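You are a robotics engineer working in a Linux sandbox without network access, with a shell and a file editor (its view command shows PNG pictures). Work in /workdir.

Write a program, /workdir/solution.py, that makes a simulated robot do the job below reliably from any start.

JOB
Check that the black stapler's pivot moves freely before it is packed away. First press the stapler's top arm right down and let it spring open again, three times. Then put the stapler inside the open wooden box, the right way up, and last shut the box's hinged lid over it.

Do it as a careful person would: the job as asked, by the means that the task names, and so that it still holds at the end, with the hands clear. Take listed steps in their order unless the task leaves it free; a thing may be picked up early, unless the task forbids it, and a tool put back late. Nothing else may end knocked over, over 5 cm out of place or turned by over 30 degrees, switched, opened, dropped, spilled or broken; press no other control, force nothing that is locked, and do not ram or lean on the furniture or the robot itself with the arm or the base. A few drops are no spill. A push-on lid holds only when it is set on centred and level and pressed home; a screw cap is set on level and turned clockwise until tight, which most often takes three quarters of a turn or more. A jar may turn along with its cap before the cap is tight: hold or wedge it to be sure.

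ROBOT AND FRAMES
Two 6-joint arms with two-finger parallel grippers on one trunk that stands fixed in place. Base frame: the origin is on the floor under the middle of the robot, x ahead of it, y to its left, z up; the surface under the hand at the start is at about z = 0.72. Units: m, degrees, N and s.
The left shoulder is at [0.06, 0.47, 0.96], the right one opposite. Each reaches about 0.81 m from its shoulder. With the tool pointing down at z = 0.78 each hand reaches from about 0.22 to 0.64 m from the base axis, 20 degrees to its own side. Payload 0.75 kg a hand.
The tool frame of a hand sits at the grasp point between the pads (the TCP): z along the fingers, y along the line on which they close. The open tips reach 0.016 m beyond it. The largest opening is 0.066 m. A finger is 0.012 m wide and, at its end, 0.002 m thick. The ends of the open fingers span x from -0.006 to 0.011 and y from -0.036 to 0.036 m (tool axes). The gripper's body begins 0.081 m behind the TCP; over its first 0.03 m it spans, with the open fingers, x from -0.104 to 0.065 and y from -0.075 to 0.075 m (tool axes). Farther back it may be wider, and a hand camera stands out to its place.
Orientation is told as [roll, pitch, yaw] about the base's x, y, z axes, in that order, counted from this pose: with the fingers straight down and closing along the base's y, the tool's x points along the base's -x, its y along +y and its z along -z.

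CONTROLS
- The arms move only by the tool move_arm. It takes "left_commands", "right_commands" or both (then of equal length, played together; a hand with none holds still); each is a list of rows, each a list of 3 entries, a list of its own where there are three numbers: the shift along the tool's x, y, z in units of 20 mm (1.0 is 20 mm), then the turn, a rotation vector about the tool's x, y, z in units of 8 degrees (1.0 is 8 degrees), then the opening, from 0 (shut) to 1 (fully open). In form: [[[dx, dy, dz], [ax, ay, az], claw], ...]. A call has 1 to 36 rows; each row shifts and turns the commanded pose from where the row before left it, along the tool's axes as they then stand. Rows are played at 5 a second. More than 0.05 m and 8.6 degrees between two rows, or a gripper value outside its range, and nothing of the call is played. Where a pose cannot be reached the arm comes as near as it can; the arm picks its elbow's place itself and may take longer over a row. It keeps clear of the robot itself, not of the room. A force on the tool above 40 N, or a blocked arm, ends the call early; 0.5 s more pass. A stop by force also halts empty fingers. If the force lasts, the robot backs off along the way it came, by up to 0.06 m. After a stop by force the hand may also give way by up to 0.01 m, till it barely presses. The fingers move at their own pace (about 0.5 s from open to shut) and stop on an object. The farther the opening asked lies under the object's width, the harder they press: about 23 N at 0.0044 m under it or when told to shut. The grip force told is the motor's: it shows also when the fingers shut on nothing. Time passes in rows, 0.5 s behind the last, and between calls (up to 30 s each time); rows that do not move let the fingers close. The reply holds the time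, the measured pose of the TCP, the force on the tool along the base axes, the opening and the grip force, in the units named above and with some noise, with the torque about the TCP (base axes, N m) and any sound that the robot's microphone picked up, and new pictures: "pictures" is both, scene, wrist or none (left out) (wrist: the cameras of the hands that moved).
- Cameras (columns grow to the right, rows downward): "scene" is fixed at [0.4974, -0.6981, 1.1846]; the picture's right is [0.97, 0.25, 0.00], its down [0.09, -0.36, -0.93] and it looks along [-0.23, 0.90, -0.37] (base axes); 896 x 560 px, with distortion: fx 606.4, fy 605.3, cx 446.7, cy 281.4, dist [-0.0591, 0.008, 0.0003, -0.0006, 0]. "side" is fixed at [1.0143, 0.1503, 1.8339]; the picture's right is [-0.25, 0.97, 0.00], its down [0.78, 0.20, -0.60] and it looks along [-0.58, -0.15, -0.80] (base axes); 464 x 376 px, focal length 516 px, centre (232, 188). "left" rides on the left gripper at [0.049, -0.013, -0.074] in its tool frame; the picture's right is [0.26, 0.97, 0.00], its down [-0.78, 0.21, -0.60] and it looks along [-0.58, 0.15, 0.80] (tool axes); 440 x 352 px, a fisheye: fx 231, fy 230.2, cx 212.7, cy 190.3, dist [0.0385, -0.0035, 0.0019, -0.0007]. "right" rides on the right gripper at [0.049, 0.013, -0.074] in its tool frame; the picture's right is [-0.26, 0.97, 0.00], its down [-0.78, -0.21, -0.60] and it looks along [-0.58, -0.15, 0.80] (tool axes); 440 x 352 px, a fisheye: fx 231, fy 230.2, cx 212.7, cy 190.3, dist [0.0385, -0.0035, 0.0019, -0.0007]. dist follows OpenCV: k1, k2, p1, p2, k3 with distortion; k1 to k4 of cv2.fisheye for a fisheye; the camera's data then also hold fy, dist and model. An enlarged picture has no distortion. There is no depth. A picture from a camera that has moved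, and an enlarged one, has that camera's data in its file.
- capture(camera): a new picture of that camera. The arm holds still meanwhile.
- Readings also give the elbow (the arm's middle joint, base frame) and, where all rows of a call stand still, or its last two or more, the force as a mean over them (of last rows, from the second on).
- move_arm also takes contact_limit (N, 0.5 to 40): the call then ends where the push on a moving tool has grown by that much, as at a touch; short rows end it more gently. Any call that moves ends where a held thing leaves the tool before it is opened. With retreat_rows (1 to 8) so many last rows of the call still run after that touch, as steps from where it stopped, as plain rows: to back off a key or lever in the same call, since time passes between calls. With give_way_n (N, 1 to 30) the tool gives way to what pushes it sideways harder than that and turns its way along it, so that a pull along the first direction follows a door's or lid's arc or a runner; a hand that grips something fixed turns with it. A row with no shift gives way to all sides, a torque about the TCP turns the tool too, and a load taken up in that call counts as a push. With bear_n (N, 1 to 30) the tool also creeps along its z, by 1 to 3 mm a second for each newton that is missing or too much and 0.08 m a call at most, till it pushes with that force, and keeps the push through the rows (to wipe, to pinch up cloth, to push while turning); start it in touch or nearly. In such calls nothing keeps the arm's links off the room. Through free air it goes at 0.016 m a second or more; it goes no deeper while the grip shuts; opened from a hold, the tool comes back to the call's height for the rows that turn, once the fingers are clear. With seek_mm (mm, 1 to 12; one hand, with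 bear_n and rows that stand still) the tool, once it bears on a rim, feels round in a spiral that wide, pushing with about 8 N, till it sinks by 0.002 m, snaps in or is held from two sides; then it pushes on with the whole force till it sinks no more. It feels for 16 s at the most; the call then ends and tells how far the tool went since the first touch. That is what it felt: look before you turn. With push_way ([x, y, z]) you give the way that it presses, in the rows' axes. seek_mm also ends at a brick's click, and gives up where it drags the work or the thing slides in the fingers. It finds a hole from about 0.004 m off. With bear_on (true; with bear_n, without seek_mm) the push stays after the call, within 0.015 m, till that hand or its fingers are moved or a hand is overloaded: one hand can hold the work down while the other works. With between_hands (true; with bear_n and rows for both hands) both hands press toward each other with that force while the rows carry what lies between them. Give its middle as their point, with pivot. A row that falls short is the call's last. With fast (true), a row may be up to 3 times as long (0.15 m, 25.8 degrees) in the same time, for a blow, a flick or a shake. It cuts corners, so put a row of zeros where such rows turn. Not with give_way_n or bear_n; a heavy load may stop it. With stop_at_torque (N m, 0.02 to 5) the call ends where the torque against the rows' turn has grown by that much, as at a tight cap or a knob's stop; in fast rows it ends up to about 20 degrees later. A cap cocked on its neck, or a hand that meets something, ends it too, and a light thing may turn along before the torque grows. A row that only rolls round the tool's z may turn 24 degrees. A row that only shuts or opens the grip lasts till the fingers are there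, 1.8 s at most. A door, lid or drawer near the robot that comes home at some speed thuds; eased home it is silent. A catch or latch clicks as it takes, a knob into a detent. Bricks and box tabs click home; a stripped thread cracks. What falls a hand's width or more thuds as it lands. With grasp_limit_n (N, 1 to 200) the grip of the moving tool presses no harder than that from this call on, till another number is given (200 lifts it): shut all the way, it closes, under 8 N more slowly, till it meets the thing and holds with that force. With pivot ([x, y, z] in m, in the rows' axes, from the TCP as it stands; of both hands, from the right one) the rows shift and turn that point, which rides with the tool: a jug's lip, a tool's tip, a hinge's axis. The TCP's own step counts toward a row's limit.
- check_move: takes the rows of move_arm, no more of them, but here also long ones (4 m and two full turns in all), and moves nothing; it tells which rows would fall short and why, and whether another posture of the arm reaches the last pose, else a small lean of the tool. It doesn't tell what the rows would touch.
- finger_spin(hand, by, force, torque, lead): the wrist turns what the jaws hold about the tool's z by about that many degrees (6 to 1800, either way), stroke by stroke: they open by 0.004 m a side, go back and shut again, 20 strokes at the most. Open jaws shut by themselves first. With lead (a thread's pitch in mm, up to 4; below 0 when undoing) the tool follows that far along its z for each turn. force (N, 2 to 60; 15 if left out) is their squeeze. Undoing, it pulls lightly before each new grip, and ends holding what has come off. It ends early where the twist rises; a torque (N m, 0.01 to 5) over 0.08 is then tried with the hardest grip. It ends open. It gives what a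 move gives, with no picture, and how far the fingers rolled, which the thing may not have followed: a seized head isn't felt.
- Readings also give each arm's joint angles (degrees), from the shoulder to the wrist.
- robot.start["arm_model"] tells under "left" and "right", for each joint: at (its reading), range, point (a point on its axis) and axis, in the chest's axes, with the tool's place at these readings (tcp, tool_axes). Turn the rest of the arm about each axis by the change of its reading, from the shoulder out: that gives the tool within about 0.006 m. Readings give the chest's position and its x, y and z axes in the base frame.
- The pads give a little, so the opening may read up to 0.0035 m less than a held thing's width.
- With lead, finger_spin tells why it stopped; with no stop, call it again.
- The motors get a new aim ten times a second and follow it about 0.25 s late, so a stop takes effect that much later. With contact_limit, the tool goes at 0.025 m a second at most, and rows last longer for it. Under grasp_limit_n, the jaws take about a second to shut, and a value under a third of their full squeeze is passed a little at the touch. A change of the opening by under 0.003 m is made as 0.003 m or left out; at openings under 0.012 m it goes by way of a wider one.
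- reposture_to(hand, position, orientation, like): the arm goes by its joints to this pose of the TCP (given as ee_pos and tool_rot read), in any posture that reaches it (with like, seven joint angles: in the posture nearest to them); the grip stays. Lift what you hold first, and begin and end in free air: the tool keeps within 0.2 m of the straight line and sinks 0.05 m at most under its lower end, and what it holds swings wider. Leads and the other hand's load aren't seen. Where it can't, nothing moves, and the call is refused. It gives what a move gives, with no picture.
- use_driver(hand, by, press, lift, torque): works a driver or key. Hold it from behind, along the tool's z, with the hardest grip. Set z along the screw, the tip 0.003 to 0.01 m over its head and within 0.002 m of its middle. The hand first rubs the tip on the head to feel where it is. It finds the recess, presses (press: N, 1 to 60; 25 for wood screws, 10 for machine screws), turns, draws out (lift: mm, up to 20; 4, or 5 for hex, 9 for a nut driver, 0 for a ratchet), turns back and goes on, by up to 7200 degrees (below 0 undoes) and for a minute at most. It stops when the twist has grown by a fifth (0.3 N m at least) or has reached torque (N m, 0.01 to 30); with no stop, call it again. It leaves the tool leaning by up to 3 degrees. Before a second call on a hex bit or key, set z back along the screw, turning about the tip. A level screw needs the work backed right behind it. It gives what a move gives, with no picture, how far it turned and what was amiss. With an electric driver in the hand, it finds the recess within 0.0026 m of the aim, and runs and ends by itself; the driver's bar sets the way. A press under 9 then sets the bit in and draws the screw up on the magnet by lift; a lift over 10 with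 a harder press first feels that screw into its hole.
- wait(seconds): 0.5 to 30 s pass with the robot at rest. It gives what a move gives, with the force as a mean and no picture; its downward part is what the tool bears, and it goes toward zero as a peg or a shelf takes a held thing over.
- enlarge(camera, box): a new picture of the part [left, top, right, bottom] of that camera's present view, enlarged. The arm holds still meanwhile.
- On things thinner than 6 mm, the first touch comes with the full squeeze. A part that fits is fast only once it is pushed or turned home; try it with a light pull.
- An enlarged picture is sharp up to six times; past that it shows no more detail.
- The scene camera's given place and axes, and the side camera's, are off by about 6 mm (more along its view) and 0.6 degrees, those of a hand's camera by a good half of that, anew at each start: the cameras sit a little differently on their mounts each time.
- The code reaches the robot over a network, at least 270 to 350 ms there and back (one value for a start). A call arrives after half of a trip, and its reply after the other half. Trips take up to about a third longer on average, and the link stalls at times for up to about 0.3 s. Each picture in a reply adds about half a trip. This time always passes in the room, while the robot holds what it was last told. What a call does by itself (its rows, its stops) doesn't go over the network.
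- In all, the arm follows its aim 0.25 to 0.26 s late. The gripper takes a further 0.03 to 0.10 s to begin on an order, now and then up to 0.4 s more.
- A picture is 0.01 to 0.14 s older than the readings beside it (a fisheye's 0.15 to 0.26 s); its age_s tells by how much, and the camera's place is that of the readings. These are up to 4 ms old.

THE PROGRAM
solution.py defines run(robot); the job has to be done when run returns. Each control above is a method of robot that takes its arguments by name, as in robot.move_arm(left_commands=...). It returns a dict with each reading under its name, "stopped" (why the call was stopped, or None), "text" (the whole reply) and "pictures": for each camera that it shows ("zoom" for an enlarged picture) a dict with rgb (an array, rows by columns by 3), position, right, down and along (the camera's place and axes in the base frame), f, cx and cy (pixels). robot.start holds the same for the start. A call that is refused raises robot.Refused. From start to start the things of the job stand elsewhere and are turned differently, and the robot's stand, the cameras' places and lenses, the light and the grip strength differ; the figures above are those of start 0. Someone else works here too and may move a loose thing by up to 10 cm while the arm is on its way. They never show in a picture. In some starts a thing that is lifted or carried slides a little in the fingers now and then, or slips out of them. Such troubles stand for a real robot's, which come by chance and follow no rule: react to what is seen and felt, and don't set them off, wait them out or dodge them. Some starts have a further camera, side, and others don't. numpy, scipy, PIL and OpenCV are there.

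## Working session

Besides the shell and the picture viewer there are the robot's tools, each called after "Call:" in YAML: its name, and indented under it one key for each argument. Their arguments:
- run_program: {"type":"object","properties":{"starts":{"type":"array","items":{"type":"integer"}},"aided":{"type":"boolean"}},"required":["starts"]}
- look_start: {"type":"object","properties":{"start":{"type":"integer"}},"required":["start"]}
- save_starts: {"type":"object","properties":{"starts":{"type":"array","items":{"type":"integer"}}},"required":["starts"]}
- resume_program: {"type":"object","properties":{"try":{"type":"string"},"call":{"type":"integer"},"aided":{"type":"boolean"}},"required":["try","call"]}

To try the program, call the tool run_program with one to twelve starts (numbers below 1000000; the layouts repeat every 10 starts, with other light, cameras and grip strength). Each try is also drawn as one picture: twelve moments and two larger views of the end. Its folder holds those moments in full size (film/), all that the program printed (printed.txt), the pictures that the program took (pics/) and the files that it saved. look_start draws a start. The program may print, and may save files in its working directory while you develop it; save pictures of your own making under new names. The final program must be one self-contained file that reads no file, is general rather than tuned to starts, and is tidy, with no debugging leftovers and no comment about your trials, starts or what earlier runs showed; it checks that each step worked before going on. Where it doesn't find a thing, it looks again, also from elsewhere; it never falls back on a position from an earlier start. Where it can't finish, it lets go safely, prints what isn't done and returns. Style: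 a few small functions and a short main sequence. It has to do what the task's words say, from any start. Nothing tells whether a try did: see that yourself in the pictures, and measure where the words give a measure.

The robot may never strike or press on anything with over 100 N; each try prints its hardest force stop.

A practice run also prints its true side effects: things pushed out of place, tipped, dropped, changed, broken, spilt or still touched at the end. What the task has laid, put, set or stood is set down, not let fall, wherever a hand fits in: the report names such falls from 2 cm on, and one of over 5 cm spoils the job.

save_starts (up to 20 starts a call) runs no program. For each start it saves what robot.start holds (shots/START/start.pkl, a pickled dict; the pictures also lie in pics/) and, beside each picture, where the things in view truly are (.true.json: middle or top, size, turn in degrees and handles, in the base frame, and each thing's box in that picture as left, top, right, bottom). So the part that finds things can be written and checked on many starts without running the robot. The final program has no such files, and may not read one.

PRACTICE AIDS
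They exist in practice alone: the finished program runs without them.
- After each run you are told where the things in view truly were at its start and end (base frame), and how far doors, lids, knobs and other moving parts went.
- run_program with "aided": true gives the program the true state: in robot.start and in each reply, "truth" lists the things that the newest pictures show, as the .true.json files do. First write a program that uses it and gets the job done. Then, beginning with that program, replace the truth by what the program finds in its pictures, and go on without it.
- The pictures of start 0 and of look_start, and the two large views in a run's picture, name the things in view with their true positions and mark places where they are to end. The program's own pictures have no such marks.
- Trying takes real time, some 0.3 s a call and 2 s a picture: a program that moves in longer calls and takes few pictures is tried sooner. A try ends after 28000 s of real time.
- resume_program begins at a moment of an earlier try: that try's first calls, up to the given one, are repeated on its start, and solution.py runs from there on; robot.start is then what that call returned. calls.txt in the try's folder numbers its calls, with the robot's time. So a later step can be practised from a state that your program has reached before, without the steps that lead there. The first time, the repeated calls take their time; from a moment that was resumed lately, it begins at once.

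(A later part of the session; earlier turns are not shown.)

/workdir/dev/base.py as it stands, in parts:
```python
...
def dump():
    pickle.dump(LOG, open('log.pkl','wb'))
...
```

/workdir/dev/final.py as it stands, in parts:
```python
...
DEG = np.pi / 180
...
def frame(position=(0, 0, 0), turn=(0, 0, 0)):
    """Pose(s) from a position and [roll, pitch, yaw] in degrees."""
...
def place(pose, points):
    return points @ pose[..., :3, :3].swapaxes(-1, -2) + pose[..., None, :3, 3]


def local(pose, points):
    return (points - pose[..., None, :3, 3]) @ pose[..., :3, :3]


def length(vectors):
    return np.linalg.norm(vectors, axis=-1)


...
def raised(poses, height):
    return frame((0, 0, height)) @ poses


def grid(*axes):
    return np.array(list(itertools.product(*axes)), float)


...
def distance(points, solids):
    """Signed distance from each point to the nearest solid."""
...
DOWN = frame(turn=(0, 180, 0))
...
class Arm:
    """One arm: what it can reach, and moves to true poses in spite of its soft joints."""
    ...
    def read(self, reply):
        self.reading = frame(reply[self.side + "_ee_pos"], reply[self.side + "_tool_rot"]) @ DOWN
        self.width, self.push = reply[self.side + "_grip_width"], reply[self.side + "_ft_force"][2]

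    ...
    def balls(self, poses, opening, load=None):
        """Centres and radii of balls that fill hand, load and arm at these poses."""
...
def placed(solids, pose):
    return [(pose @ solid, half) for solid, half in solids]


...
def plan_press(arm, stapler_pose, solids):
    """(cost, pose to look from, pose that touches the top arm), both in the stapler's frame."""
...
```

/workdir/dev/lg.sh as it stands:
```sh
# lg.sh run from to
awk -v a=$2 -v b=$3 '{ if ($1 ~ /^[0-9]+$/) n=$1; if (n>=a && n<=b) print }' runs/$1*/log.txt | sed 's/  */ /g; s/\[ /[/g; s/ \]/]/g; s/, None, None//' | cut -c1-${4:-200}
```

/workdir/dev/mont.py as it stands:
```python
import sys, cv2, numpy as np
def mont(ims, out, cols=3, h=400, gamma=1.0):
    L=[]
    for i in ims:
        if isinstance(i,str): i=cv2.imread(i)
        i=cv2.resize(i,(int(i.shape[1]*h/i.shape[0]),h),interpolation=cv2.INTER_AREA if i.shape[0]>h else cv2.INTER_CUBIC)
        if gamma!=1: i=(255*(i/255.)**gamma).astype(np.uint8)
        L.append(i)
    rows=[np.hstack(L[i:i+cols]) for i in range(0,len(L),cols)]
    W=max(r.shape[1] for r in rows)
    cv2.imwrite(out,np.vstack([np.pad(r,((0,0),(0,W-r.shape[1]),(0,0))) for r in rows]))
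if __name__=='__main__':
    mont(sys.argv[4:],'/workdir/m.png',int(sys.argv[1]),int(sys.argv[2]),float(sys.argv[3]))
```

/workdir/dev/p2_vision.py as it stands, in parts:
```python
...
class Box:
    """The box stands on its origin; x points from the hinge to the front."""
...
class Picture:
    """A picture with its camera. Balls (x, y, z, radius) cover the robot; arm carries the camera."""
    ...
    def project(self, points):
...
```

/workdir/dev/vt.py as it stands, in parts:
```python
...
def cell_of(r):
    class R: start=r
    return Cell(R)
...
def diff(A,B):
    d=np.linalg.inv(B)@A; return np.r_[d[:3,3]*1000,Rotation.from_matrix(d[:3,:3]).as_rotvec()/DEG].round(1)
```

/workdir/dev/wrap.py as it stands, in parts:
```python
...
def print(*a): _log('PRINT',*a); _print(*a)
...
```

View /workdir/runs/009_start2/film.png

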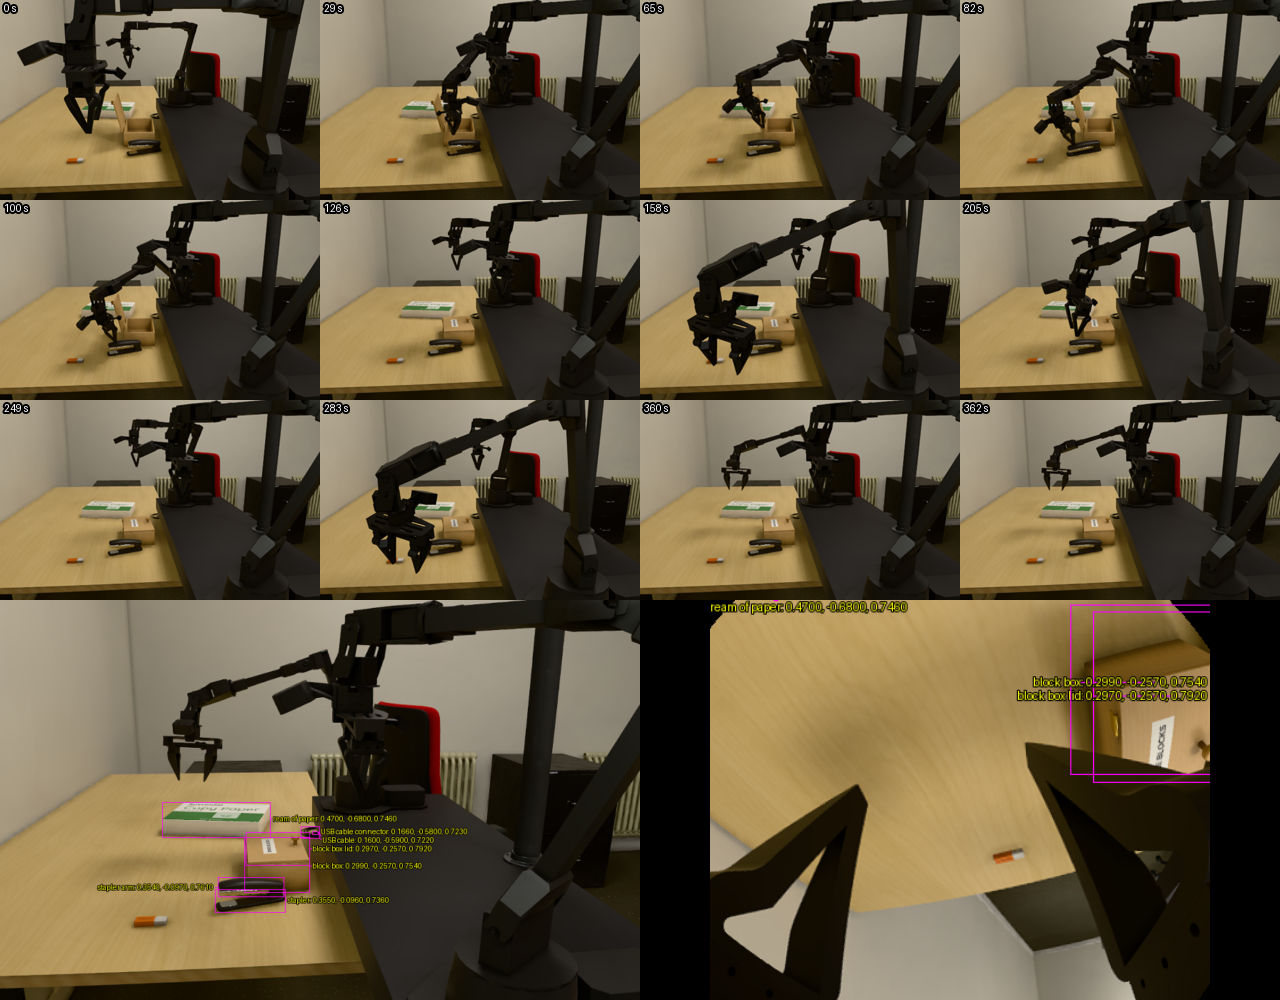

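Call:
run_program:
  starts: [7,8,9,11,12,13,14,15]
  aided: true

```text
start 7: the program ran to its end; ended at 171 s after 93 calls; force stops 0; side effects: none; picture: runs/010_start7/film.png
truly, at the start (base frame, m): stapler arm middle [0.367, 0.123, 0.761], turned to -0.0 degrees (shut 0.0, open 9.0); stapler middle [0.368, 0.124, 0.736], turned -148.0 degrees; block box top [0.438, -0.034, 0.726], turned -139.0 degrees; block box lid middle [0.507, 0.027, 0.858], turned to 104.0 degrees (shut 0.0, open 104.0); eraser middle [0.363, 0.293, 0.726], turned -135.0 degrees; block box middle [0.438, -0.034, 0.754], turned -139.0 degrees; USB cable connector middle [0.452, -0.301, 0.723], turned -135.0 degrees; USB cable connector middle [0.528, -0.293, 0.723], turned 45.0 degrees; USB cable middle [0.53, -0.304, 0.722]
truly, at the end (base frame, m): stapler arm middle [0.44, -0.031, 0.767], turned to -0.0 degrees (shut 0.0, open 9.0); stapler middle [0.441, -0.032, 0.742], turned 139.0 degrees; block box top [0.438, -0.034, 0.726], turned -139.0 degrees; block box lid middle [0.437, -0.035, 0.792], turned to -0.0 degrees (shut 0.0, open 104.0); USB cable connector middle [0.452, -0.301, 0.723], turned -135.0 degrees; eraser middle [0.363, 0.293, 0.726], turned -135.0 degrees; USB cable connector middle [0.528, -0.293, 0.723], turned 45.0 degrees; USB cable middle [0.53, -0.304, 0.722]; block box middle [0.438, -0.034, 0.754], turned -139.0 degrees
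truly, parts that move: stapler arm turns from 0 (shut) to 9 (open) degrees: -0 at the start, -0 to 9 on the way, -0 at the end; block box lid turns from 0 (shut) to 104 (open) degrees: 104 at the start, -0 to 104 on the way, -0 at the end

start 8: the program ran to its end; ended at 133 s after 79 calls; force stops 0; side effects: stapler arm is still touched; stapler does not stay where it was left; picture: runs/010_start8/film.png
truly, at the start (base frame, m): stapler arm middle [0.298, 0.153, 0.761], turned to -0.0 degrees (shut 0.0, open 9.0); stapler middle [0.299, 0.153, 0.736], turned -174.0 degrees; block box top [0.478, 0.007, 0.726], turned -158.0 degrees; block box lid middle [0.563, 0.041, 0.858], turned to 104.0 degrees (shut 0.0, open 104.0); block box middle [0.478, 0.007, 0.754], turned -158.0 degrees; USB cable connector middle [0.523, -0.301, 0.723], turned -135.0 degrees; eraser middle [0.444, 0.404, 0.726], turned -135.0 degrees; USB cable connector middle [0.598, -0.293, 0.723], turned 45.0 degrees; USB cable middle [0.601, -0.304, 0.722]
truly, at the end (base frame, m): stapler arm middle [0.479, 0.012, 0.853], turned to -0.0 degrees (shut 0.0, open 9.0); stapler middle [0.48, 0.015, 0.828], turned -49.0 degrees; block box top [0.478, 0.007, 0.726], turned -158.0 degrees; block box lid middle [0.563, 0.041, 0.858], turned to 104.0 degrees (shut 0.0, open 104.0); block box middle [0.478, 0.007, 0.754], turned -158.0 degrees; USB cable connector middle [0.523, -0.301, 0.723], turned -135.0 degrees; USB cable connector middle [0.598, -0.293, 0.723], turned 45.0 degrees; USB cable middle [0.601, -0.304, 0.722]; eraser middle [0.444, 0.404, 0.726], turned -135.0 degrees; ream of paper middle [0.884, -0.148, 0.746], turned -145.0 degrees
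truly, parts that move: stapler arm turns from 0 (shut) to 9 (open) degrees: -0 at the start, -0 to 9 on the way, -0 at the end; block box lid turns from 0 (shut) to 104 (open) degrees: 104 at the start, 104 to 104 on the way, 104 at the end
test_pivot the stapler has moved
ets, self.solids)
                                ~~~~~~~~~~~~~~~~^^^^^^^^^^^^^^^^^^^^^^^^^^^^^^^^^^^^^^^^^^^^^^^^^^^^^^^
  File "solution.py", line 294, in profiles
    outline = outline[self.shows(place(pose, outline[:, :3]), solids)]
                      ~~~~~~~~~~^^^^^^^^^^^^^^^^^^^^^^^^^^^^^^^^^^^^^
  File "solution.py", line 289, in shows
    return ahead & np.isfinite(self.sample(points, np.zeros(1))) & ~hidden(points, self.eye, [SHELF, *solids])
                               ~~~~~~~~~~~^^^^^^^^^^^^^^^^^^^^^
  File "solution.py", line 282, in sample
    u, v = (np.float32(a).reshape(len(points), -1) for a in self.project(points))
    ^^^^
  File "solution.py", line 282, in <genexpr>
    u, v = (np.float32(a).reshape(len(points), -1) for a in self.project(points))
            ~~~~~~~~~~~~~~~~~~~~~^^^^^^^^^^^^^^^^^
ValueError: cannot reshape array of size 0 into shape (0,newaxis)

start 9: the program ran to its end; ended at 162 s after 95 calls; force stops 0; side effects: none; picture: runs/010_start9/film.png
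truly, at the start (base frame, m): stapler arm middle [0.328, 0.13, 0.761], turned to -0.0 degrees (shut 0.0, open 9.0); stapler middle [0.327, 0.13, 0.736], turned -2.0 degrees; block box top [0.467, -0.015, 0.726], turned -116.0 degrees; block box lid middle [0.508, 0.068, 0.858], turned to 104.0 degrees (shut 0.0, open 104.0); block box middle [0.467, -0.015, 0.754], turned -116.0 degrees; USB cable connector middle [0.523, -0.301, 0.723], turned -135.0 degrees; USB cable connector middle [0.598, -0.293, 0.723], turned 45.0 degrees; USB cable middle [0.601, -0.304, 0.722]; eraser middle [0.453, 0.312, 0.726], turned -135.0 degrees
truly, at the end (base frame, m): stapler arm middle [0.464, -0.024, 0.767], turned to -0.0 degrees (shut 0.0, open 9.0); stapler middle [0.463, -0.023, 0.742], turned -18.0 degrees; block box top [0.467, -0.015, 0.726], turned -116.0 degrees; block box lid middle [0.467, -0.016, 0.792], turned to -0.0 degrees (shut 0.0, open 104.0); USB cable connector middle [0.523, -0.301, 0.723], turned -135.0 degrees; eraser middle [0.453, 0.312, 0.726], turned -135.0 degrees; USB cable connector middle [0.598, -0.293, 0.723], turned 45.0 degrees; block box middle [0.467, -0.015, 0.754], turned -116.0 degrees; USB cable middle [0.601, -0.304, 0.722]
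truly, parts that move: stapler arm turns from 0 (shut) to 9 (open) degrees: -0 at the start, -0 to 9 on the way, -0 at the end; block box lid turns from 0 (shut) to 104 (open) degrees: 104 at the start, -0 to 104 on the way, -0 at the end

start 11: the program ran to its end; ended at 147 s after 80 calls; force stops 0; side effects: none; picture: runs/010_start11/film.png
truly, at the start (base frame, m): stapler arm middle [0.288, 0.262, 0.761], turned to -0.0 degrees (shut 0.0, open 9.0); stapler middle [0.286, 0.261, 0.736], turned 29.0 degrees; block box top [0.489, 0.098, 0.726], turned 178.0 degrees; block box lid middle [0.581, 0.095, 0.858], turned to 104.0 degrees (shut 0.0, open 104.0); block box middle [0.489, 0.098, 0.754], turned 178.0 degrees; eraser middle [0.352, 0.426, 0.726], turned -135.0 degrees; USB cable connector middle [0.452, -0.301, 0.723], turned -135.0 degrees; USB cable connector middle [0.528, -0.293, 0.723], turned 45.0 degrees; USB cable middle [0.53, -0.304, 0.722]
truly, at the end (base frame, m): stapler arm middle [0.49, 0.095, 0.767], turned to -0.0 degrees (shut 0.0, open 9.0); stapler middle [0.491, 0.094, 0.742], turned 102.0 degrees; block box top [0.489, 0.098, 0.726], turned 178.0 degrees; block box lid middle [0.487, 0.098, 0.792], turned to -0.0 degrees (shut 0.0, open 104.0); USB cable connector middle [0.452, -0.301, 0.723], turned -135.0 degrees; eraser middle [0.352, 0.426, 0.726], turned -135.0 degrees; USB cable connector middle [0.528, -0.293, 0.723], turned 45.0 degrees; USB cable middle [0.53, -0.304, 0.722]
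truly, parts that move: stapler arm turns from 0 (shut) to 9 (open) degrees: -0 at the start, -0 to 9 on the way, -0 at the end; block box lid turns from 0 (shut) to 104 (open) degrees: 104 at the start, -0 to 104 on the way, -0 at the end

start 12: the program ran to its end; ended at 182 s after 106 calls; force stops 0; side effects: none; picture: runs/010_start12/film.png
truly, at the start (base frame, m): stapler arm middle [0.274, -0.085, 0.761], turned to -0.0 degrees (shut 0.0, open 9.0); stapler middle [0.275, -0.085, 0.736], turned -166.0 degrees; block box top [0.291, -0.251, 0.726], turned 178.0 degrees; block box lid middle [0.383, -0.254, 0.858], turned to 104.0 degrees (shut 0.0, open 104.0); block box middle [0.291, -0.251, 0.754], turned 178.0 degrees; eraser middle [0.55, -0.018, 0.726], turned -180.0 degrees
truly, at the end (base frame, m): stapler arm middle [0.295, -0.249, 0.767], turned to -0.0 degrees (shut 0.0, open 9.0); stapler middle [0.294, -0.248, 0.742], turned -85.0 degrees; block box top [0.291, -0.251, 0.726], turned 178.0 degrees; block box lid middle [0.289, -0.251, 0.792], turned to -0.0 degrees (shut 0.0, open 104.0); block box middle [0.291, -0.251, 0.754], turned 178.0 degrees
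truly, parts that move: stapler arm turns from 0 (shut) to 9 (open) degrees: -0 at the start, -0 to 9 on the way, -0 at the end; block box lid turns from 0 (shut) to 104 (open) degrees: 104 at the start, -0 to 104 on the way, -0 at the end

start 13: the program ran to its end; ended at 154 s after 88 calls; force stops 0; side effects: none; picture: runs/010_start13/film.png
truly, at the start (base frame, m): stapler arm middle [0.29, 0.184, 0.761], turned to -0.0 degrees (shut 0.0, open 9.0); stapler middle [0.289, 0.183, 0.736], turned 32.0 degrees; block box top [0.601, 0.086, 0.726], turned -104.0 degrees; block box lid middle [0.623, 0.176, 0.858], turned to 104.0 degrees (shut 0.0, open 104.0); eraser middle [0.448, 0.378, 0.726], turned -135.0 degrees; USB cable connector middle [0.452, -0.301, 0.723], turned -135.0 degrees; block box middle [0.601, 0.086, 0.754], turned -104.0 degrees; USB cable connector middle [0.528, -0.293, 0.723], turned 45.0 degrees; USB cable middle [0.53, -0.304, 0.722]
truly, at the end (base frame, m): stapler arm middle [0.602, 0.089, 0.767], turned to -0.0 degrees (shut 0.0, open 9.0); stapler middle [0.601, 0.089, 0.742], turned -6.0 degrees; block box top [0.601, 0.086, 0.726], turned -104.0 degrees; block box lid middle [0.601, 0.084, 0.792], turned to -0.0 degrees (shut 0.0, open 104.0); USB cable connector middle [0.452, -0.301, 0.723], turned -135.0 degrees; USB cable connector middle [0.528, -0.293, 0.723], turned 45.0 degrees; USB cable middle [0.53, -0.304, 0.722]
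truly, parts that move: stapler arm turns from 0 (shut) to 9 (open) degrees: -0 at the start, -0 to 9 on the way, -0 at the end; block box lid turns from 0 (shut) to 104 (open) degrees: 104 at the start, -0 to 104 on the way, -0 at the end

start 14: the program ran to its end; ended at 167 s after 95 calls; force stops 0; side effects: none; picture: runs/010_start14/film.png
truly, at the start (base frame, m): stapler arm middle [0.246, 0.247, 0.761], turned to -0.0 degrees (shut 0.0, open 9.0); stapler middle [0.247, 0.248, 0.736], turned -147.0 degrees; block box top [0.468, 0.04, 0.726], turned -109.0 degrees; block box lid middle [0.498, 0.127, 0.858], turned to 104.0 degrees (shut 0.0, open 104.0); block box middle [0.468, 0.04, 0.754], turned -109.0 degrees; USB cable connector middle [0.452, -0.301, 0.723], turned -135.0 degrees; USB cable connector middle [0.528, -0.293, 0.723], turned 45.0 degrees; USB cable middle [0.53, -0.304, 0.722]
truly, at the end (base frame, m): stapler arm middle [0.47, 0.039, 0.767], turned to -0.0 degrees (shut 0.0, open 9.0); stapler middle [0.469, 0.039, 0.742], turned -11.0 degrees; block box top [0.468, 0.04, 0.726], turned -109.0 degrees; block box lid middle [0.467, 0.038, 0.792], turned to -0.0 degrees (shut 0.0, open 104.0); USB cable connector middle [0.452, -0.301, 0.723], turned -135.0 degrees; eraser middle [0.447, 0.376, 0.726], turned -135.0 degrees; USB cable connector middle [0.528, -0.293, 0.723], turned 45.0 degrees; USB cable middle [0.53, -0.304, 0.722]; block box middle [0.468, 0.04, 0.754], turned -109.0 degrees
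truly, parts that move: stapler arm turns from 0 (shut) to 9 (open) degrees: -0 at the start, -0 to 9 on the way, -0 at the end; block box lid turns from 0 (shut) to 104 (open) degrees: 104 at the start, -0 to 104 on the way, -0 at the end

start 15: the program ran to its end; ended at 161 s after 83 calls; force stops 0; side effects: none; picture: runs/010_start15/film.png
truly, at the start (base frame, m): stapler arm middle [0.316, 0.185, 0.761], turned to -0.0 degrees (shut 0.0, open 9.0); stapler middle [0.317, 0.186, 0.736], turned -137.0 degrees; block box top [0.482, -0.061, 0.726], turned -117.0 degrees; block box lid middle [0.524, 0.021, 0.858], turned to 104.0 degrees (shut 0.0, open 104.0); block box middle [0.482, -0.061, 0.754], turned -117.0 degrees; eraser middle [0.441, 0.229, 0.726], turned -135.0 degrees; USB cable connector middle [0.593, -0.301, 0.723], turned -135.0 degrees
truly, at the end (base frame, m): stapler arm middle [0.484, -0.06, 0.767], turned to -0.0 degrees (shut 0.0, open 9.0); stapler middle [0.485, -0.06, 0.742], turned 162.0 degrees; block box top [0.482, -0.061, 0.726], turned -117.0 degrees; block box lid middle [0.481, -0.062, 0.792], turned to -0.0 degrees (shut 0.0, open 104.0); eraser middle [0.441, 0.229, 0.726], turned -135.0 degrees
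truly, parts that move: stapler arm turns from 0 (shut) to 9 (open) degrees: -0 at the start, -0 to 9 on the way, -0 at the end; block box lid turns from 0 (shut) to 104 (open) degrees: 104 at the start, -0 to 104 on the way, -0 at the end
```

```bash
cd /workdir; sh dev/lg.sh 010_start8 0 14 170; for r in runs/009* runs/010*; do echo $r $(grep -c thud $r/log.txt) $(grep "truth" $r/log.txt | grep -o "('stapler', \[[^]]*0\.[89][0-9]*\], [^)]*)" | tail -2) $(grep "set_down<" $r/log.txt | head -1 | grep -o "w 0[.0-9]*") "maxF" $(grep -o "F \[[^]]*\]" $r/log.txt | tr -d 'F[],' | awk '{m=sqrt($1*$1+$2*$2+$3*$3); if(m>x)x=m} END{print x}'); done; cat runs/010_start8/calls.txt | head -20 | cut -c1-150
```

```text
 0 SEE box [0.4827 0.0075 0.72 0. 0. -158.1] [0.67 0.75] [258 192] ev 178 others []
 0 SEE stapler [0.3006 0.1558 0.72 -0. 0. -173.8] [0.78 0.8] [114 87] ev 98 others []
 0 SEE stapler [0.3003 0.156 0.72 -0. 0. -173.8] [0.77 0.8] [116 87] ev 98 others [(38, 151)]
 1 t=10 r travel<park at [0.3006 -0.2803 1.0578] lag [0.6 1.7 -2.2 -0.4 0.5 0.3] F [9.9, 9.6, 5.3] w 0.066 span 0.429 
 2 t=14 l travel<hover at [0.3042 0.1557 0.8563] lag [3.9 -0.3 6.3 -0.4 -0.6 -0.1] F [2.4, -2.7, 5.9] w 0.066 span 0.407 
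 truth [('stapler arm', [0.298, 0.153, 0.761]), ('stapler', [0.299, 0.153, 0.736], -174.0, 0), ('block box', [0.478, 0.007, 0.754], -158.0, 0)]
 5 SEE stapler [0.2993 0.1528 0.72 0. 0. -173.7] [0.77 0.8 0.75] [115 87 121] ev 150 others [(92, 146)] [-3.5 4.1 -0.7 3.4 -0.5 4.9]
 6 t=19 l press_once<test_pivot at [0.3435 0.1603 0.8229] lag [-1.4 3.1 3.1 0.4 -0.3 -0.1] F [-9.6, 9.8, 2.3] w 0.0095 span 0.415 
 7 t=20 l settle<settle at [0.3459 0.156 0.8095] lag [-0.4 1.9 3.7 0.2 -0.4 -0.2] F [-8.0, 7.8, 2.9] w 0.0095 span 0.417 
 settled [0.8 -1.9 0.5 -0.3 0.5 -0.1]
 8 t=22 l press_once<test_pivot at [0.3468 0.1544 0.7921] lag [1.5 -0.7 5. -0.1 -0.2 -0.3] F [-4.4, 3.8, 5.6] w 0.0095 span 0.417 
 9 t=23 l press_once<test_pivot at [0.3475 0.1536 0.7894] lag [2.2 -1.5 5.8 -0.2 -0.4 -0.2] F [-0.2, 1.1, 6.5] w 0.0095 span 0.417 
 10 t=24 l press_once<test_pivot at [0.348 0.1532 0.7858] lag [2.7 -1.9 5.7 -0.3 -0.4 -0.2] F [0.5, -0.7, 5.4] w 0.0095 span 0.417 
 11 t=25 l press_once<test_pivot at [0.3483 0.1535 0.7839] lag [3. -1.6 7.3 -0.3 -0.5 -0.1] F [-0.5, 1.7, 9.0] w 0.0098 span 0.416 
 12 t=26 l press_once<test_pivot at [0.3491 0.1532 0.7829] lag [3.8 -1.9 9.8 -0.5 -0.7 -0.] F [-1.0, 2.3, 9.7] w 0.0099 span 0.416 
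 13 t=27 l press_once<test_pivot at [0.3506 0.1533 0.781] lag [5.2 -1.8 11.4 -0.6 -0.9 -0.] F [-0.6, 3.6, 13.0] w 0.01 span 0.416 
 !! heard: thud
 14 t=28 l press_once<test_pivot at [0.3517 0.1533 0.7788] lag [6.3 -1.8 12.7 -0.6 -1.1 0.1] F [-2.3, 5.8, 15.6] w 0.0101 span 0.416 
runs/009_start0 3 ('stapler', [0.516, -0.009, 0.83], 31.0, 5) w 0.035 maxF 26.7397
runs/009_start2 3 maxF 31.7863
runs/009_start3 4 ('stapler', [0.605, 0.086, 0.844], 174.0, 1) w 0.0349 maxF 24.7841
runs/009_start4 4 ('stapler', [0.459, 0.031, 0.833], -3.0, 0) w 0.0349 maxF 25.8898
runs/009_start5 4 ('stapler', [0.476, -0.062, 0.836], -27.0, 7) w 0.0351 maxF 31.149
runs/009_start6 4 ('stapler', [0.581, -0.069, 0.826], -139.0, 18) w 0.0341 maxF 35.9735
runs/010_start11 3 ('stapler', [0.488, 0.089, 0.833], 96.0, 8) w 0.0333 maxF 26.5432
runs/010_start12 4 ('stapler', [0.304, -0.234, 0.831], -83.0, 11) w 0.0353 maxF 19.3396
runs/010_start13 4 ('stapler', [0.6, 0.079, 0.838], -7.0, 9) w 0.035 maxF 31.4746
runs/010_start14 3 ('stapler', [0.452, 0.042, 0.832], -6.0, 12) w 0.035 maxF 28.9967
runs/010_start15 4 ('stapler', [0.488, -0.061, 0.83], 153.0, 5) w 0.0344 maxF 29.5934
runs/010_start7 4 ('stapler', [0.434, -0.038, 0.828], 130.0, 3) w 0.0352 maxF 27.3388
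runs/010_start8 2 ('stapler', [0.48, 0.015, 0.828], -49.0, 7) maxF 23.7611
runs/010_start9 4 ('stapler', [0.474, -0.009, 0.826], -17.0, 6) w 0.0351 maxF 24.7473
1 10.1 s move_arm
2 13.6 s move_arm
3 14.0 s capture
4 14.5 s capture
5 15.1 s capture
6 18.7 s move_arm
7 20.1 s move_arm
8 21.8 s move_arm
9 22.8 s move_arm
10 23.9 s move_arm
11 24.9 s move_arm
12 25.9 s move_arm
13 26.9 s move_arm
14 28.0 s move_arm
15 29.1 s move_arm
16 31.3 s move_arm
17 33.2 s move_arm
18 33.6 s capture
19 34.1 s capture
20 34.5 s capture
```

```bash
cd /workdir; export OMP_NUM_THREADS=1 OPENBLAS_NUM_THREADS=1; sh dev/lg.sh 010_start8 15 26 170;  sh dev/lg.sh 010_start8 66 80 170 | head -24; echo; sh dev/lg.sh 009_start6 70 110 170 | grep -v settled
```

```text
 15 t=29 l press_once<test_pivot at [0.352 0.153 0.7784] lag [6.6 -2.1 15.9 -0.7 -1.2 0.2] F [-3.1, 6.3, 22.7] w 0.0105 span 0.416 
 16 t=31 l press_once<test_pivot at [0.3415 0.162 0.8268] lag [-3.2 4.8 -13.1 1.1 1.3 0.] F [-1.8, 2.1, -9.2] w 0.0095 span 0.418 
 17 t=33 l travel<hover at [0.3012 0.1501 0.8546] lag [2. -2. 4.8 -0. -0.3 0.2] F [4.2, -3.7, 5.0] w 0.066 span 0.401 
 truth [('stapler arm', [0.379, 0.159, 0.761]), ('stapler', [0.381, 0.159, 0.736], -174.0, 0), ('block box', [0.478, 0.007, 0.754], -158.0, 0)]
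 20 SEE stapler [0.3825 0.1577 0.72 -0. 0. -174.7] [0.76 0.75 0.77] [62 63 112] ev 109 others [(90, 19), (44, 152)] [-3.6 3.4 -0.2 4.2 -0.1 7.2]
PRINT test_pivot the stapler has moved
 21 t=37 l grip<withdraw at [0.3001 0.1512 0.8511] lag [1.1 -1.5 3.7 0.1 -0.3 0.1] F [2.7, -1.5, 3.4] w 0.066 span 0.4 
 22 t=39 l withdraw<run at [0.2976 0.1536 0.869] lag [-2. 3. -11. 1.3 0.9 -0.2] F [-0.9, 1.1, -9.4] w 0.066 span 0.408 
 23 t=42 l travel<park at [0.3004 0.2792 1.058] lag [0.6 -2.1 -1.8 0.2 0.7 -0.2] F [12.1, -8.8, 6.3] w 0.066 span 0.429 
 25 SEE box [0.4796 0.008 0.72 0. 0. -157.7] [0.64 0.73] [261 192] ev 165 others []
 25 SEE stapler [0.3758 0.1653 0.72 0. 0. -173.9] [0.8 0.77] [84 65] ev 70 others []
 25 SEE stapler [0.3752 0.1659 0.72 0. 0. -173.9] [0.79 0.75] [85 67] ev 71 others [(17, 156)]
 26 t=57 l travel<hover at [0.3784 0.1633 0.856] lag [3.4 -1.7 6.3 -0.6 -0.6 0.6] F [2.6, -2.2, 6.7] w 0.066 span 0.433 
 truth [('stapler arm', [0.379, 0.159, 0.761]), ('stapler', [0.381, 0.159, 0.736], -174.0, 0), ('block box', [0.478, 0.007, 0.754], -158.0, 0)]
 68 SEE stapler [0.3714 0.1619 0.72 -0. 0. -174.2] [0.78 0.72 0.75] [60 62 85] ev 92 others [(92, 2)] [0.2 1.5 0.4 2.2 2.2 7.6]
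 69 t=115 l settle<settle at [0.3736 0.1611 0.8084] lag [3.9 -2.9 5. -0.2 -0.7 0.1] F [2.9, -1.4, 5.3] w 0.0659 span 0.488 
 settled [2.2 -0.8 -1.6 -0. 0. 0.2]
 truth [('stapler arm', [0.378, 0.159, 0.761]), ('stapler', [0.379, 0.159, 0.736], -174.0, 0), ('block box', [0.478, 0.007, 0.754], -158.0, 0)]
 70 SEE stapler [0.3708 0.1614 0.72 -0. 0. -174.2] [0.76] [88] ev 40 others [(33, 166)] [1.5 0.6 0.9 2.4 2.1 6.8]
 71 t=117 l pick_up<pack_stapler at [0.3714 0.1625 0.7809] lag [4.3 -1.9 6. -0.7 -0.6 0.1] F [4.6, -3.6, 5.5] w 0.0659 span 0.487 
 72 t=118 l settle<settle at [0.3683 0.1638 0.762] lag [1.6 0.5 3.1 -0.4 -0. 0.1] F [-12.6, 10.8, 3.1] w 0.0659 span 0.486 
 73 t=120 l settle<settle at [0.3703 0.1617 0.7632] lag [0.9 0.6 1.3 0.1 0.1 0.3] F [-11.9, 11.3, 3.0] w 0.0659 span 0.488 
 settled [-0.5 0.3 -1.8 0.5 0.2 0.2]
 74 t=121 l grip<pick_up at [0.37 0.161 0.7632] lag [0.6 -0.1 1.3 0.1 0.1 0.4] F [-5.8, 5.5, 4.1] w 0.0351 span 0.488 
 75 t=124 l pick_up<pack_stapler at [0.3672 0.1638 0.8297] lag [-2.8 2.5 -18.7 1.4 1.7 -0.1] F [-1.5, 1.2, -11.4] w 0.0351 span 0.496 
 76 t=131 l travel<hover at [0.4813 0.0072 0.8588] lag [0.7 -0.5 4. 0. 0.1 0.] F [3.6, -4.2, 4.9] w 0.0351 span 0.563 
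 truth [('stapler arm', [0.479, 0.012, 0.853]), ('stapler', [0.48, 0.015, 0.828], -49.0, 7), ('block box', [0.478, 0.007, 0.754], -158.0, 0)]
Traceback (most recent call last):
 File "solution.py", line 1033, in run
 try: _run(_Rec(robot))
 ~~~~^^^^^^^^^^^^^
 File "solution.py", line 974, in run
 step(cell)
 ~~~~^^^^^^
 File "solution.py", line 940, in pack_stapler
 check_load(cell, arm, cell.hover(arm, box, raised(best_berth(cell, arm) @ np.linalg.inv(arm.load), HOVER)))
 ~~~~~~~~~~^^^^^^^^^^^^^^^^^^^^^^^^^^^^^^^^^^^^^^^^^^^^^^^^^^^^^^^^^^^^^^^^^^^^^^^^^^
 File "solution.py", line 832, in hover

 70 t=116 r settle<settle at [0.3642 0.1242 0.8092] lag [1.1 4. 7.8 0.5 -0.5 0.2] F [4.1, 6.3, 3.5] w 0.066 span 0.579 
 truth [('stapler arm', [0.363, 0.126, 0.761]), ('stapler', [0.363, 0.127, 0.736], -96.0, 0), ('block box', [0.561, -0.072, 0.754], -57.0, 0)]
 71 SEE stapler [0.3647 0.1202 0.72 -0. 0. -96.1] [0.77] [78] ev 37 others [(35, 166)] [0. -1.9 1.1 -3.5 1.2 -2.2]
 72 t=119 r pick_up<pack_stapler at [0.3646 0.1192 0.7806] lag [1.1 2.8 8.4 0.4 -0.5 -0.1] F [3.5, 7.3, 3.9] w 0.066 span 0.575 
 73 t=120 r settle<settle at [0.3631 0.1171 0.7582] lag [-0.6 -0.4 1.7 -0.6 -0.1 0.2] F [-16.2, -25.4, 6.0] w 0.066 span 0.576 
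 74 t=121 r settle<settle at [0.3646 0.1187 0.7592] lag [-0.8 -2.1 -3.9 -0.9 -0. 0.3] F [-7.8, -10.9, 2.2] w 0.066 span 0.576 
 75 t=122 r settle<settle at [0.3643 0.1197 0.7603] lag [-1.2 -2.8 -8.5 -1.1 0.4 0.2] F [-4.6, -7.2, -0.1] w 0.066 span 0.577 
 76 t=124 r grip<pick_up at [0.3642 0.12 0.7607] lag [-1.3 -2.5 -8.1 -1. 0.3 0.2] F [-4.7, -8.2, -0.1] w 0.0324 span 0.577 
 77 t=127 r pick_up<pack_stapler at [0.3616 0.1119 0.8104] lag [-2.7 -8.3 -35.1 -2.9 1.3 -0.2] F [-1.5, -3.6, -10.9] w 0.0324 span 0.578 
 79 t=137 r travel<hover at [0.5697 -0.0753 0.8556] lag [1.1 0.6 3.4 -0.1 0.2 0.1] F [5.9, 2.9, 4.4] w 0.0341 span 0.554 
 truth [('stapler arm', [0.573, -0.074, 0.849]), ('stapler', [0.581, -0.069, 0.826], -139.0, 18), ('block box', [0.561, -0.072, 0.754], -57.0, 0)]
 82 SEE box [0.5665 -0.07 0.72 0. 0. -57.] [0.69 0.73 0.59] [236 160 13] ev 163 others [(-96, 199)] [0. -1.9 1.1 -3.5 1.2 -2.2]
 82 SEE stapler [0.5843 -0.0678 0.81 3.8 16.9 -138.8] [0.29 0.62 0.62] [43 50 73] ev 32 others [] [1.7 -1.1 1.1 -3.2 1.4 -1.5]
 83 t=142 r settle<settle at [0.5571 -0.0749 0.8499] lag [-1.8 0.2 -2.2 -0.3 0.4 0.1] F [-25.7, -18.7, -3.3] w 0.0341 span 0.579 
 84 t=143 r settle<settle at [0.5596 -0.0748 0.8555] lag [-2.3 -0.1 -2.2 -0.4 0.8 0.2] F [-29.2, -20.7, -3.6] w 0.0341 span 0.582 
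 85 t=145 r set_down<pack_stapler at [0.561 -0.0742 0.8042] lag [1. 0.4 3.7 0.1 0. -0.4] F [2.4, 2.3, 3.2] w 0.0341 span 0.577 
 86 t=147 r settle<settle at [0.5602 -0.0749 0.7899] lag [1. 0.1 3.1 0. 0. -0.3] F [7.8, 4.8, 2.8] w 0.0341 span 0.575 
 87 t=148 r settle<settle at [0.5604 -0.0745 0.7825] lag [1.3 0.2 6.1 0. -0.1 -0.] F [4.5, 3.5, 5.1] w 0.0341 span 0.575 
 88 t=149 r settle<settle at [0.5612 -0.0737 0.7812] lag [2.4 1.1 7.7 0.2 -0.4 0.1] F [-1.3, -1.6, 5.1] w 0.0341 span 0.575 
 89 t=151 r grip<set_down at [0.561 -0.0732 0.7813] lag [2.2 1.6 7.8 0.4 -0.2 0.2] F [-6.3, -3.7, -0.3] w 0.0451 span 0.576 
 90 t=154 r set_down<pack_stapler at [0.5554 -0.0764 0.858] lag [-4.8 -1.9 -27.4 -1.2 2.3 0.1] F [-0.9, -0.4, -8.7] w 0.0451 span 0.586 
 91 t=156 r grip<pack_stapler at [0.5556 -0.0762 0.86] lag [-4.6 -1.7 -25.4 -1.1 2.1 0.1] F [9.7, 8.1, -5.2] w 0.066 span 0.585 
 truth [('stapler arm', [0.567, -0.068, 0.767]), ('stapler', [0.568, -0.067, 0.742], -139.0, 0), ('block box', [0.561, -0.072, 0.754], -57.0, 0)]
 94 SEE box [0.5627 -0.0747 0.72 0. 0. -57.1] [0.67 0.75 0.65] [246 188 89] ev 203 others [(-9, 170), (200, 1), (100, 41), (-78, 218)] [0.3 -2.6 0.2 -3.8 -0.4 4.7]
 94 SEE stapler [0.5714 -0.0715 0.7265 0. -0. -139.3] [0.27 0.42 0.44] [44 58 106] ev 18 others [(18, 0), (-36, 64), (-39, 170), (14, 0), (-8, 158), (-5, 158)] [0.3 -2.6 
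 95 t=167 r travel<hover at [0.4553 -0.0341 0.9735] lag [1. -0.5 7.9 0.6 -0.1 0.] F [3.7, 4.1, 6.4] w 0.066 span 0.525 
 truth [('stapler arm', [0.567, -0.068, 0.767]), ('stapler', [0.568, -0.067, 0.742], -139.0, 0), ('block box', [0.561, -0.072, 0.754], -57.0, 0)]
 98 SEE box [0.5666 -0.0716 0.72 0. -0. -56.8] [0.75 0.8 0.7] [274 204 218] ev 308 others [(-14, 94), (136, 161), (-8, 151)] [-1.4 -1.6 1. -5.3 -1.5 -0.2]
 99 t=172 r settle<settle at [0.4579 -0.0311 0.9655] lag [0.8 -0.7 7.8 0.7 -0.1 0.2] F [2.1, 1.5, 5.7] w 0.066 span 0.523 
100 t=180 r shut_lid<run at [0.5399 -0.1301 0.8585] lag [-1.6 -0.5 1.2 -0.1 0.1 -0.1] F [-19.8, -6.2, 3.0] w 0.0643 span 0.504 
101 t=181 r settle<settle at [0.544 -0.1329 0.8441] lag [-2. 0.8 0.6 -0.2 0.4 0.1] F [-19.9, -5.7, 3.7] w 0.0643 span 0.511 
 !! heard: thud
102 t=185 r shut_lid<run at [0.5683 -0.1694 0.8415] lag [-2.2 2.3 1.6 0.5 0.2 0.] F [-21.3, -4.4, 5.3] w 0.0643 span 0.524 
103 t=187 r shut_lid<run at [0.5657 -0.1711 0.8982] lag [-2.6 -0.2 -22.2 -0.2 2.3 -0.2] F [-1.3, 0.1, -7.4] w 0.0643 span 0.525 
104 t=192 r travel<park at [0.3025 -0.2823 1.0591] lag [2.6 -0.3 -0.7 0.1 0.7 -0.1] F [10.8, 7.8, 6.7] w 0.0643 span 0.43 
106 SEE box [0.5742 -0.0714 0.72 -0. 0. -56.9] [0.76 0.79] [101 113] ev 98 others [(9, 156), (2, 183), (91, 154)]
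```

```bash
cd /workdir; export OMP_NUM_THREADS=1 OPENBLAS_NUM_THREADS=1; cat dev/t10.py; cat runs/009*/log.txt runs/010*/log.txt | grep " at \[" | grep -v "press_once<\|009_start2" | sed 's/.*\(t=[0-9]*\) . \([a-z_<]*\) .*F \[\([^]]*\)\].*/\2 \3/' | tr -d , | sort -k4 -g | tail -8; for r in runs/009* runs/010*; do echo -n "$r "; grep "press_once<" $r/log.txt | sed 's/.*at \[[^ ]* *[^ ]* *\([^] ]*\).*F \[\([^]]*\)\].*/\1 \2/' | tr -d , | awk '{if($4>14)printf "%s:%s ",$1,$4}'; echo; done | cut -c1-170
```

```text
exec(open('/workdir/dev/vt.py').read())
class R: start=pickle.load(open('shots/0/start.pkl','rb'))
arms=[Arm(R,s) for s in('left','right')]
print(arms[0].roll(arms[0].reading),arms[0].posture(arms[0].reading[:3,3],arms[0].reading[:3,2])[0])
B,Bc=berths(); box=Box()
def lean(P): return np.round(np.arccos(-P[...,2,2])/DEG)
def span(a,P): return np.round(length(P[...,:3,3]-.2*P[...,:3,2]-a.shoulder),3)
def report(S,X,v=True):
    sol=placed(box.solids,X); t0=time.time()
    T=[plan_transfer(a,S,X@B,Bc,sol) for a in arms]; t1=time.time()
    L=[plan_lid(a,X) for a in arms]; t2=time.time()
    i=int(np.argmin([t[0] for t in T])); j=int(np.argmin([t[0] for t in L])); c,g,tg=T[i]; a=arms[i]; sw=X@L[j][1]
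    if v: print('T',np.round([min(t[0],99) for t in T],2),a.side,'gx',g[0,3].round(3),'lean',lean(g),'span',span(a,S@g),span(a,tg@g),span(a,raised(tg@g,HOVER)),'berth',diff(tg,X)[[0,1,5]],'| L',np.round([min(t[0],99) for t in L],2),arms[j].side,'y',L[j][1][-1,1,3].round(3),lean(sw[[2,-1]]),span(arms[j],sw[[0,2,6,-1]]),f'{t1-t0:.1f} {t2-t1:.1f}')
    return c,L[j][0]
if __name__=='__main__':
    for s in range(10):
        print(s,end=' '); report(LAY[s,'stapler'],LAY[s,'block box'])
travel<park 11.7 3.0 7.6
travel<park 12.1 11.1 7.6
settle<settle -10.6 19.5 7.8
settle<settle -3.8 10.0 7.8
travel<park 10.3 9.7 7.8
travel<park 7.2 9.7 7.8
travel<park 7.4 10.5 7.8
travel<park 7.5 9.0 7.9
runs/009_start0 0.7733:15.2 0.7732:19.8 0.7728:14.8 0.773:20.9 0.7732:16.8 
runs/009_start2 -0.0786:14.8 -0.0785:17.3 -0.0829:14.8 -0.0827:18.8 -0.0917:15.5 
runs/009_start3 0.778:14.1 0.7778:23.6 0.7772:16.4 0.7771:22.2 0.7764:17.5 
runs/009_start4 0.7804:15.4 0.7803:24.8 0.7795:23.5 0.7797:23.0 
runs/009_start5 0.7757:20.8 0.7748:15.1 0.7747:22.2 0.7739:15.4 0.7737:22.5 
runs/009_start6 0.7754:14.6 0.7754:20.1 0.7749:16.6 0.7752:20.2 
runs/010_start11 0.7819:24.9 0.7808:19.7 0.7798:18.6 0.7796:25.7 
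runs/010_start12 -0.0707:14.7 -0.0704:18.9 -0.0722:17.4 -0.074:17.3 
runs/010_start13 0.7712:16.1 0.7711:23.1 0.7701:15.9 0.7699:22.6 0.769:20.9 
runs/010_start14 0.7671:16.4 0.767:25.5 0.7661:20.7 0.7667:19.8 
runs/010_start15 0.7821:16.4 0.7819:25.9 0.7806:14.7 0.7805:22.8 0.7802:16.7 0.7801:22.8 
runs/010_start7 0.7693:18.1 0.7691:18.1 0.7691:14.2 0.7691:17.2 
runs/010_start8 0.7788:15.6 0.7784:22.7 0.7716:16.2 0.7715:19.5 0.7718:18.2 
runs/010_start9 0.771:16.4 0.7707:14.5 0.7705:20.8 0.77:14.1 0.7698:20.0 
```

```bash
cd /workdir; export OMP_NUM_THREADS=1 OPENBLAS_NUM_THREADS=1; cat > dev/t15.py <<'E'
exec(open('/workdir/dev/vt.py').read())
class R: start=pickle.load(open('shots/0/start.pkl','rb'))
arms=[Arm(R,s) for s in('left','right')]
X=frame((.2859,-.256,.72),(0,0,178.1)); S=frame((.3557,-.0963,.72),(0,0,-162.3)); sol=placed(Box().solids,X)
a=arms[1]; c,look,touch=plan_press(a,S,sol); print(c,plan_press(arms[0],S,sol)[0],diff(touch,DOWN))
for S in (S,frame((.352,-.0992,.72),(0,0,-162.5)),frame((.3499,-.1019,.72),(0,0,-162.5))):
    for h in (.05,.04,.025,0,-.02):
        C,r=a.balls(raised(S@touch,h),.01); g=distance(C,sol)-r; print(round(g.min()*1000),g.argmin(),end='; ')
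    print()
E
python3 dev/t15.py; python3 dev/t10.py
```

```text
4.043567934454973 66.0327450728767 [  51.5   -0.   -74.    31.3   -0.  -177.3]
27 35; 28 35; 31 35; 37 35; 38 50; 
22 35; 23 35; 26 35; 32 35; 36 35; 
19 35; 20 35; 23 35; 29 35; 34 35; 
-35.157616668155256 [0.1609 0.3987 1.2367]
0 T [3.95 1.23] right gx 0.0 lean 30.0 span 0.531 0.554 0.558 berth [ 0.  0. 98.] | L [99.    0.53] right y -0.079 [25. 61.] [0.56  0.556 0.486 0.473] 0.6 0.3
1 T [ 1. 99.] left gx 0.0 lean 5.0 span 0.314 0.552 0.561 berth [  6.   0. -90.] | L [0.62 2.26] left y -0.075 [20. 49.] [0.565 0.557 0.428 0.353] 1.8 0.3
2 T [17.13  1.2 ] right gx -0.015 lean 20.0 span 0.502 0.375 0.385 berth [ 0.  0. 98.] | L [3.5  0.85] right y -0.075 [10. 33.] [0.52  0.495 0.365 0.308] 2.0 0.3
3 T [ 1.44 99.  ] left gx 0.0 lean 30.0 span 0.392 0.579 0.583 berth [  0.   0. -82.] | L [ 0.71 99.  ] left y -0.086 [45. 62.] [0.425 0.43  0.508 0.575] 0.2 0.3
4 T [ 1.08 99.  ] left gx 0.0 lean 15.0 span 0.301 0.556 0.564 berth [  0.   0. 106.] | L [ 0.49 12.56] left y -0.086 [45. 62.] [0.364 0.364 0.465 0.544] 1.1 0.3
5 T [1.75 2.4 ] left gx 0.0 lean 30.0 span 0.398 0.577 0.58 berth [  0.    0.  -81.9] | L [0.96 1.54] left y -0.086 [45. 54.] [0.441 0.445 0.519 0.578] 1.6 0.3
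6 T [99.    1.47] right gx 0.0 lean 30.0 span 0.579 0.54 0.544 berth [  0.   0. -82.] | L [99.    0.22] right y -0.079 [16. 60.] [0.555 0.544 0.518 0.541] 0.6 0.3
7 T [1.53 1.88] left gx 0.0 lean 25.0 span 0.457 0.551 0.557 berth [  0.   0. -74.] | L [0.25 1.72] left y -0.053 [30. 64.] [0.494 0.492 0.507 0.552] 2.5 0.3
8 T [ 1.11 13.57] left gx 0.0 lean 20.0 span 0.436 0.556 0.562 berth [  0.   0. 106.] | L [0.36 1.84] left y -0.079 [16. 60.] [0.57  0.559 0.47  0.457] 1.0 0.3
9 T [ 1.23 14.5 ] left gx 0.0 lean 30.0 span 0.376 0.551 0.555 berth [ 0.  0. 98.] | L [0.57 2.4 ] left y -0.086 [45. 62.] [0.398 0.401 0.489 0.562] 1.3 0.3
```

```bash
cd /workdir; cat > solution.py <<'E'
import pickle
def run(robot):
    out=[robot.start]
    for c in ("scene","side","left","right"): out.append(robot.capture(camera=c))
    pickle.dump(out,open('log.pkl','wb'))
    print(robot.start['text'][:700])
E
```

```text
(no output)
```

Call:
resume_program:
  try: "009_start2"
  call: 62
  aided: true

```text
start 2: the program ran to its end; ended at 119 s after 4 calls; force stops 0; side effects: block box was pushed out of place; block box lid is still touched; picture: runs/011_start2/film.png
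truly, at the start (base frame, m): stapler arm middle [0.274, -0.085, 0.761], turned to -0.0 degrees (shut 0.0, open 9.0); stapler middle [0.275, -0.085, 0.736], turned -166.0 degrees; block box top [0.291, -0.251, 0.726], turned 178.0 degrees; block box lid middle [0.383, -0.254, 0.858], turned to 104.0 degrees (shut 0.0, open 104.0); block box middle [0.291, -0.251, 0.754], turned 178.0 degrees; USB cable connector middle [0.166, -0.58, 0.723], turned 0.0 degrees; USB cable middle [0.16, -0.59, 0.722]; ream of paper middle [0.47, -0.68, 0.746], turned 170.0 degrees
truly, at the end (base frame, m): stapler arm middle [0.354, -0.097, 0.761], turned to -0.0 degrees (shut 0.0, open 9.0); stapler middle [0.355, -0.096, 0.736], turned -163.0 degrees; block box top [0.298, -0.254, 0.737], turned -179.0 degrees; block box lid middle [0.41, -0.252, 0.852], turned to 104.0 degrees (shut 0.0, open 104.0); eraser middle [0.55, -0.018, 0.726], turned -180.0 degrees; block box middle [0.302, -0.254, 0.765], turned -179.0 degrees
truly, parts that move: stapler arm turns from 0 (shut) to 9 (open) degrees: -0 at the start, -0 to 9 on the way, -0 at the end; block box lid turns from 0 (shut) to 104 (open) degrees: 104 at the start, 104 to 104 on the way, 104 at the end
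clock: 116.5
left_ee_pos: [0.2005, 0.2819, 1.0584]
left_tool_rot: [0.6, -0.7, 0.0]
left_ft_force: [0.1, -1.1, -0.7]
left_wrist_torque: [0.03, 0.02, -0.03]
left_grip_width: 0.0659
left_grasp_force: 0.1
left_joint angles: [53.9, -23.5, 0.0, 113.6, -0.8, 90.0, 53.9]
left_elbow: [0.022, 0.5231, 1.2591]
right_ee_pos: [0.4053, -0.0889, 0.8465]
right_tool_rot: [3.6, 18.6, 13.0]
right_ft_force: [-12.2, -16.0, 14.3]
right_wrist_torque: [-0.68, -0.31, 0.25]
right_grip_width: 0.0099
right_grasp_force: 0.1
right_joint angles: [43.0, 50.6, 0.0, 52.7, 12.4, 91.2, 29.3]
right_elbow: [0.2569, -0.2862, 1.1038]
right joints allow a turn about the tool's z of: [140.0, -200.0]
chest position: [-0.0001, 0.0001,
```

```bash
cd /workdir; export OMP_NUM_THREADS=1 OPENBLAS_NUM_THREADS=1; cat > dev/t16.py <<'E'
exec(open('/workdir/dev/vt.py').read())
out=pickle.load(open('runs/011_start2/log.pkl','rb'))
r=dict(out[0]); r['pictures']={}
for o in out[1:]: r['pictures'].update(o['pictures'])
c=cell_of(r); a=c.arms[1]; a.error=np.array([5.3*DEG,2.1*DEG,-4*DEG,-.0021,-.0054,.0104])
X=frame((.291,-.251,.72),(0,0,178)); sol=placed(Box().solids,X)
C,rad=a.balls(a.pose,.01); g=distance(C,sol)-rad; i=np.argsort(g)[:6]; print(i,g[i]*1000,len(C))
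lid=Box().lid[0]; print('lid corners in tool',local(a.pose,place(X@lid[0],grid([1],(-1,1),[0])*lid[1])))
ims=[]
for cam in('scene','side','left','right'):
    im=(255*(r['pictures'][cam]['rgb'][...,::-1]/255.)**.6).astype(np.uint8); p=Picture(r['pictures'][cam],np.zeros((0,4)))
    if cam in('scene','side'):
        im=cv2.resize(im,None,fx=3,fy=3,interpolation=cv2.INTER_CUBIC)
        u,v=p.project(C)
        for k in range(28,len(C)): cv2.circle(im,(int(u[k]*3),int(v[k]*3)),int(3*p.data['f']*rad[k]/length(C[k]-p.eye)),(0,255,0),1)
        u,v=p.project(np.array([[.39,-.15,.9]])); im=cv2.getRectSubPix(im,(600,600),(float(u[0]*3),float(v[0]*3)))
    ims.append(im)
mont(ims,'m.png',4,480)
E
python3 dev/t16.py
```

```text
[35 36 42 11 37  9] [15.7372 19.5068 28.5683 29.6963 31.8689 33.2217] 61
lid corners in tool [[ 0.0473 -0.0555 -0.0765]
 [ 0.1129 -0.253  -0.053 ]]
```

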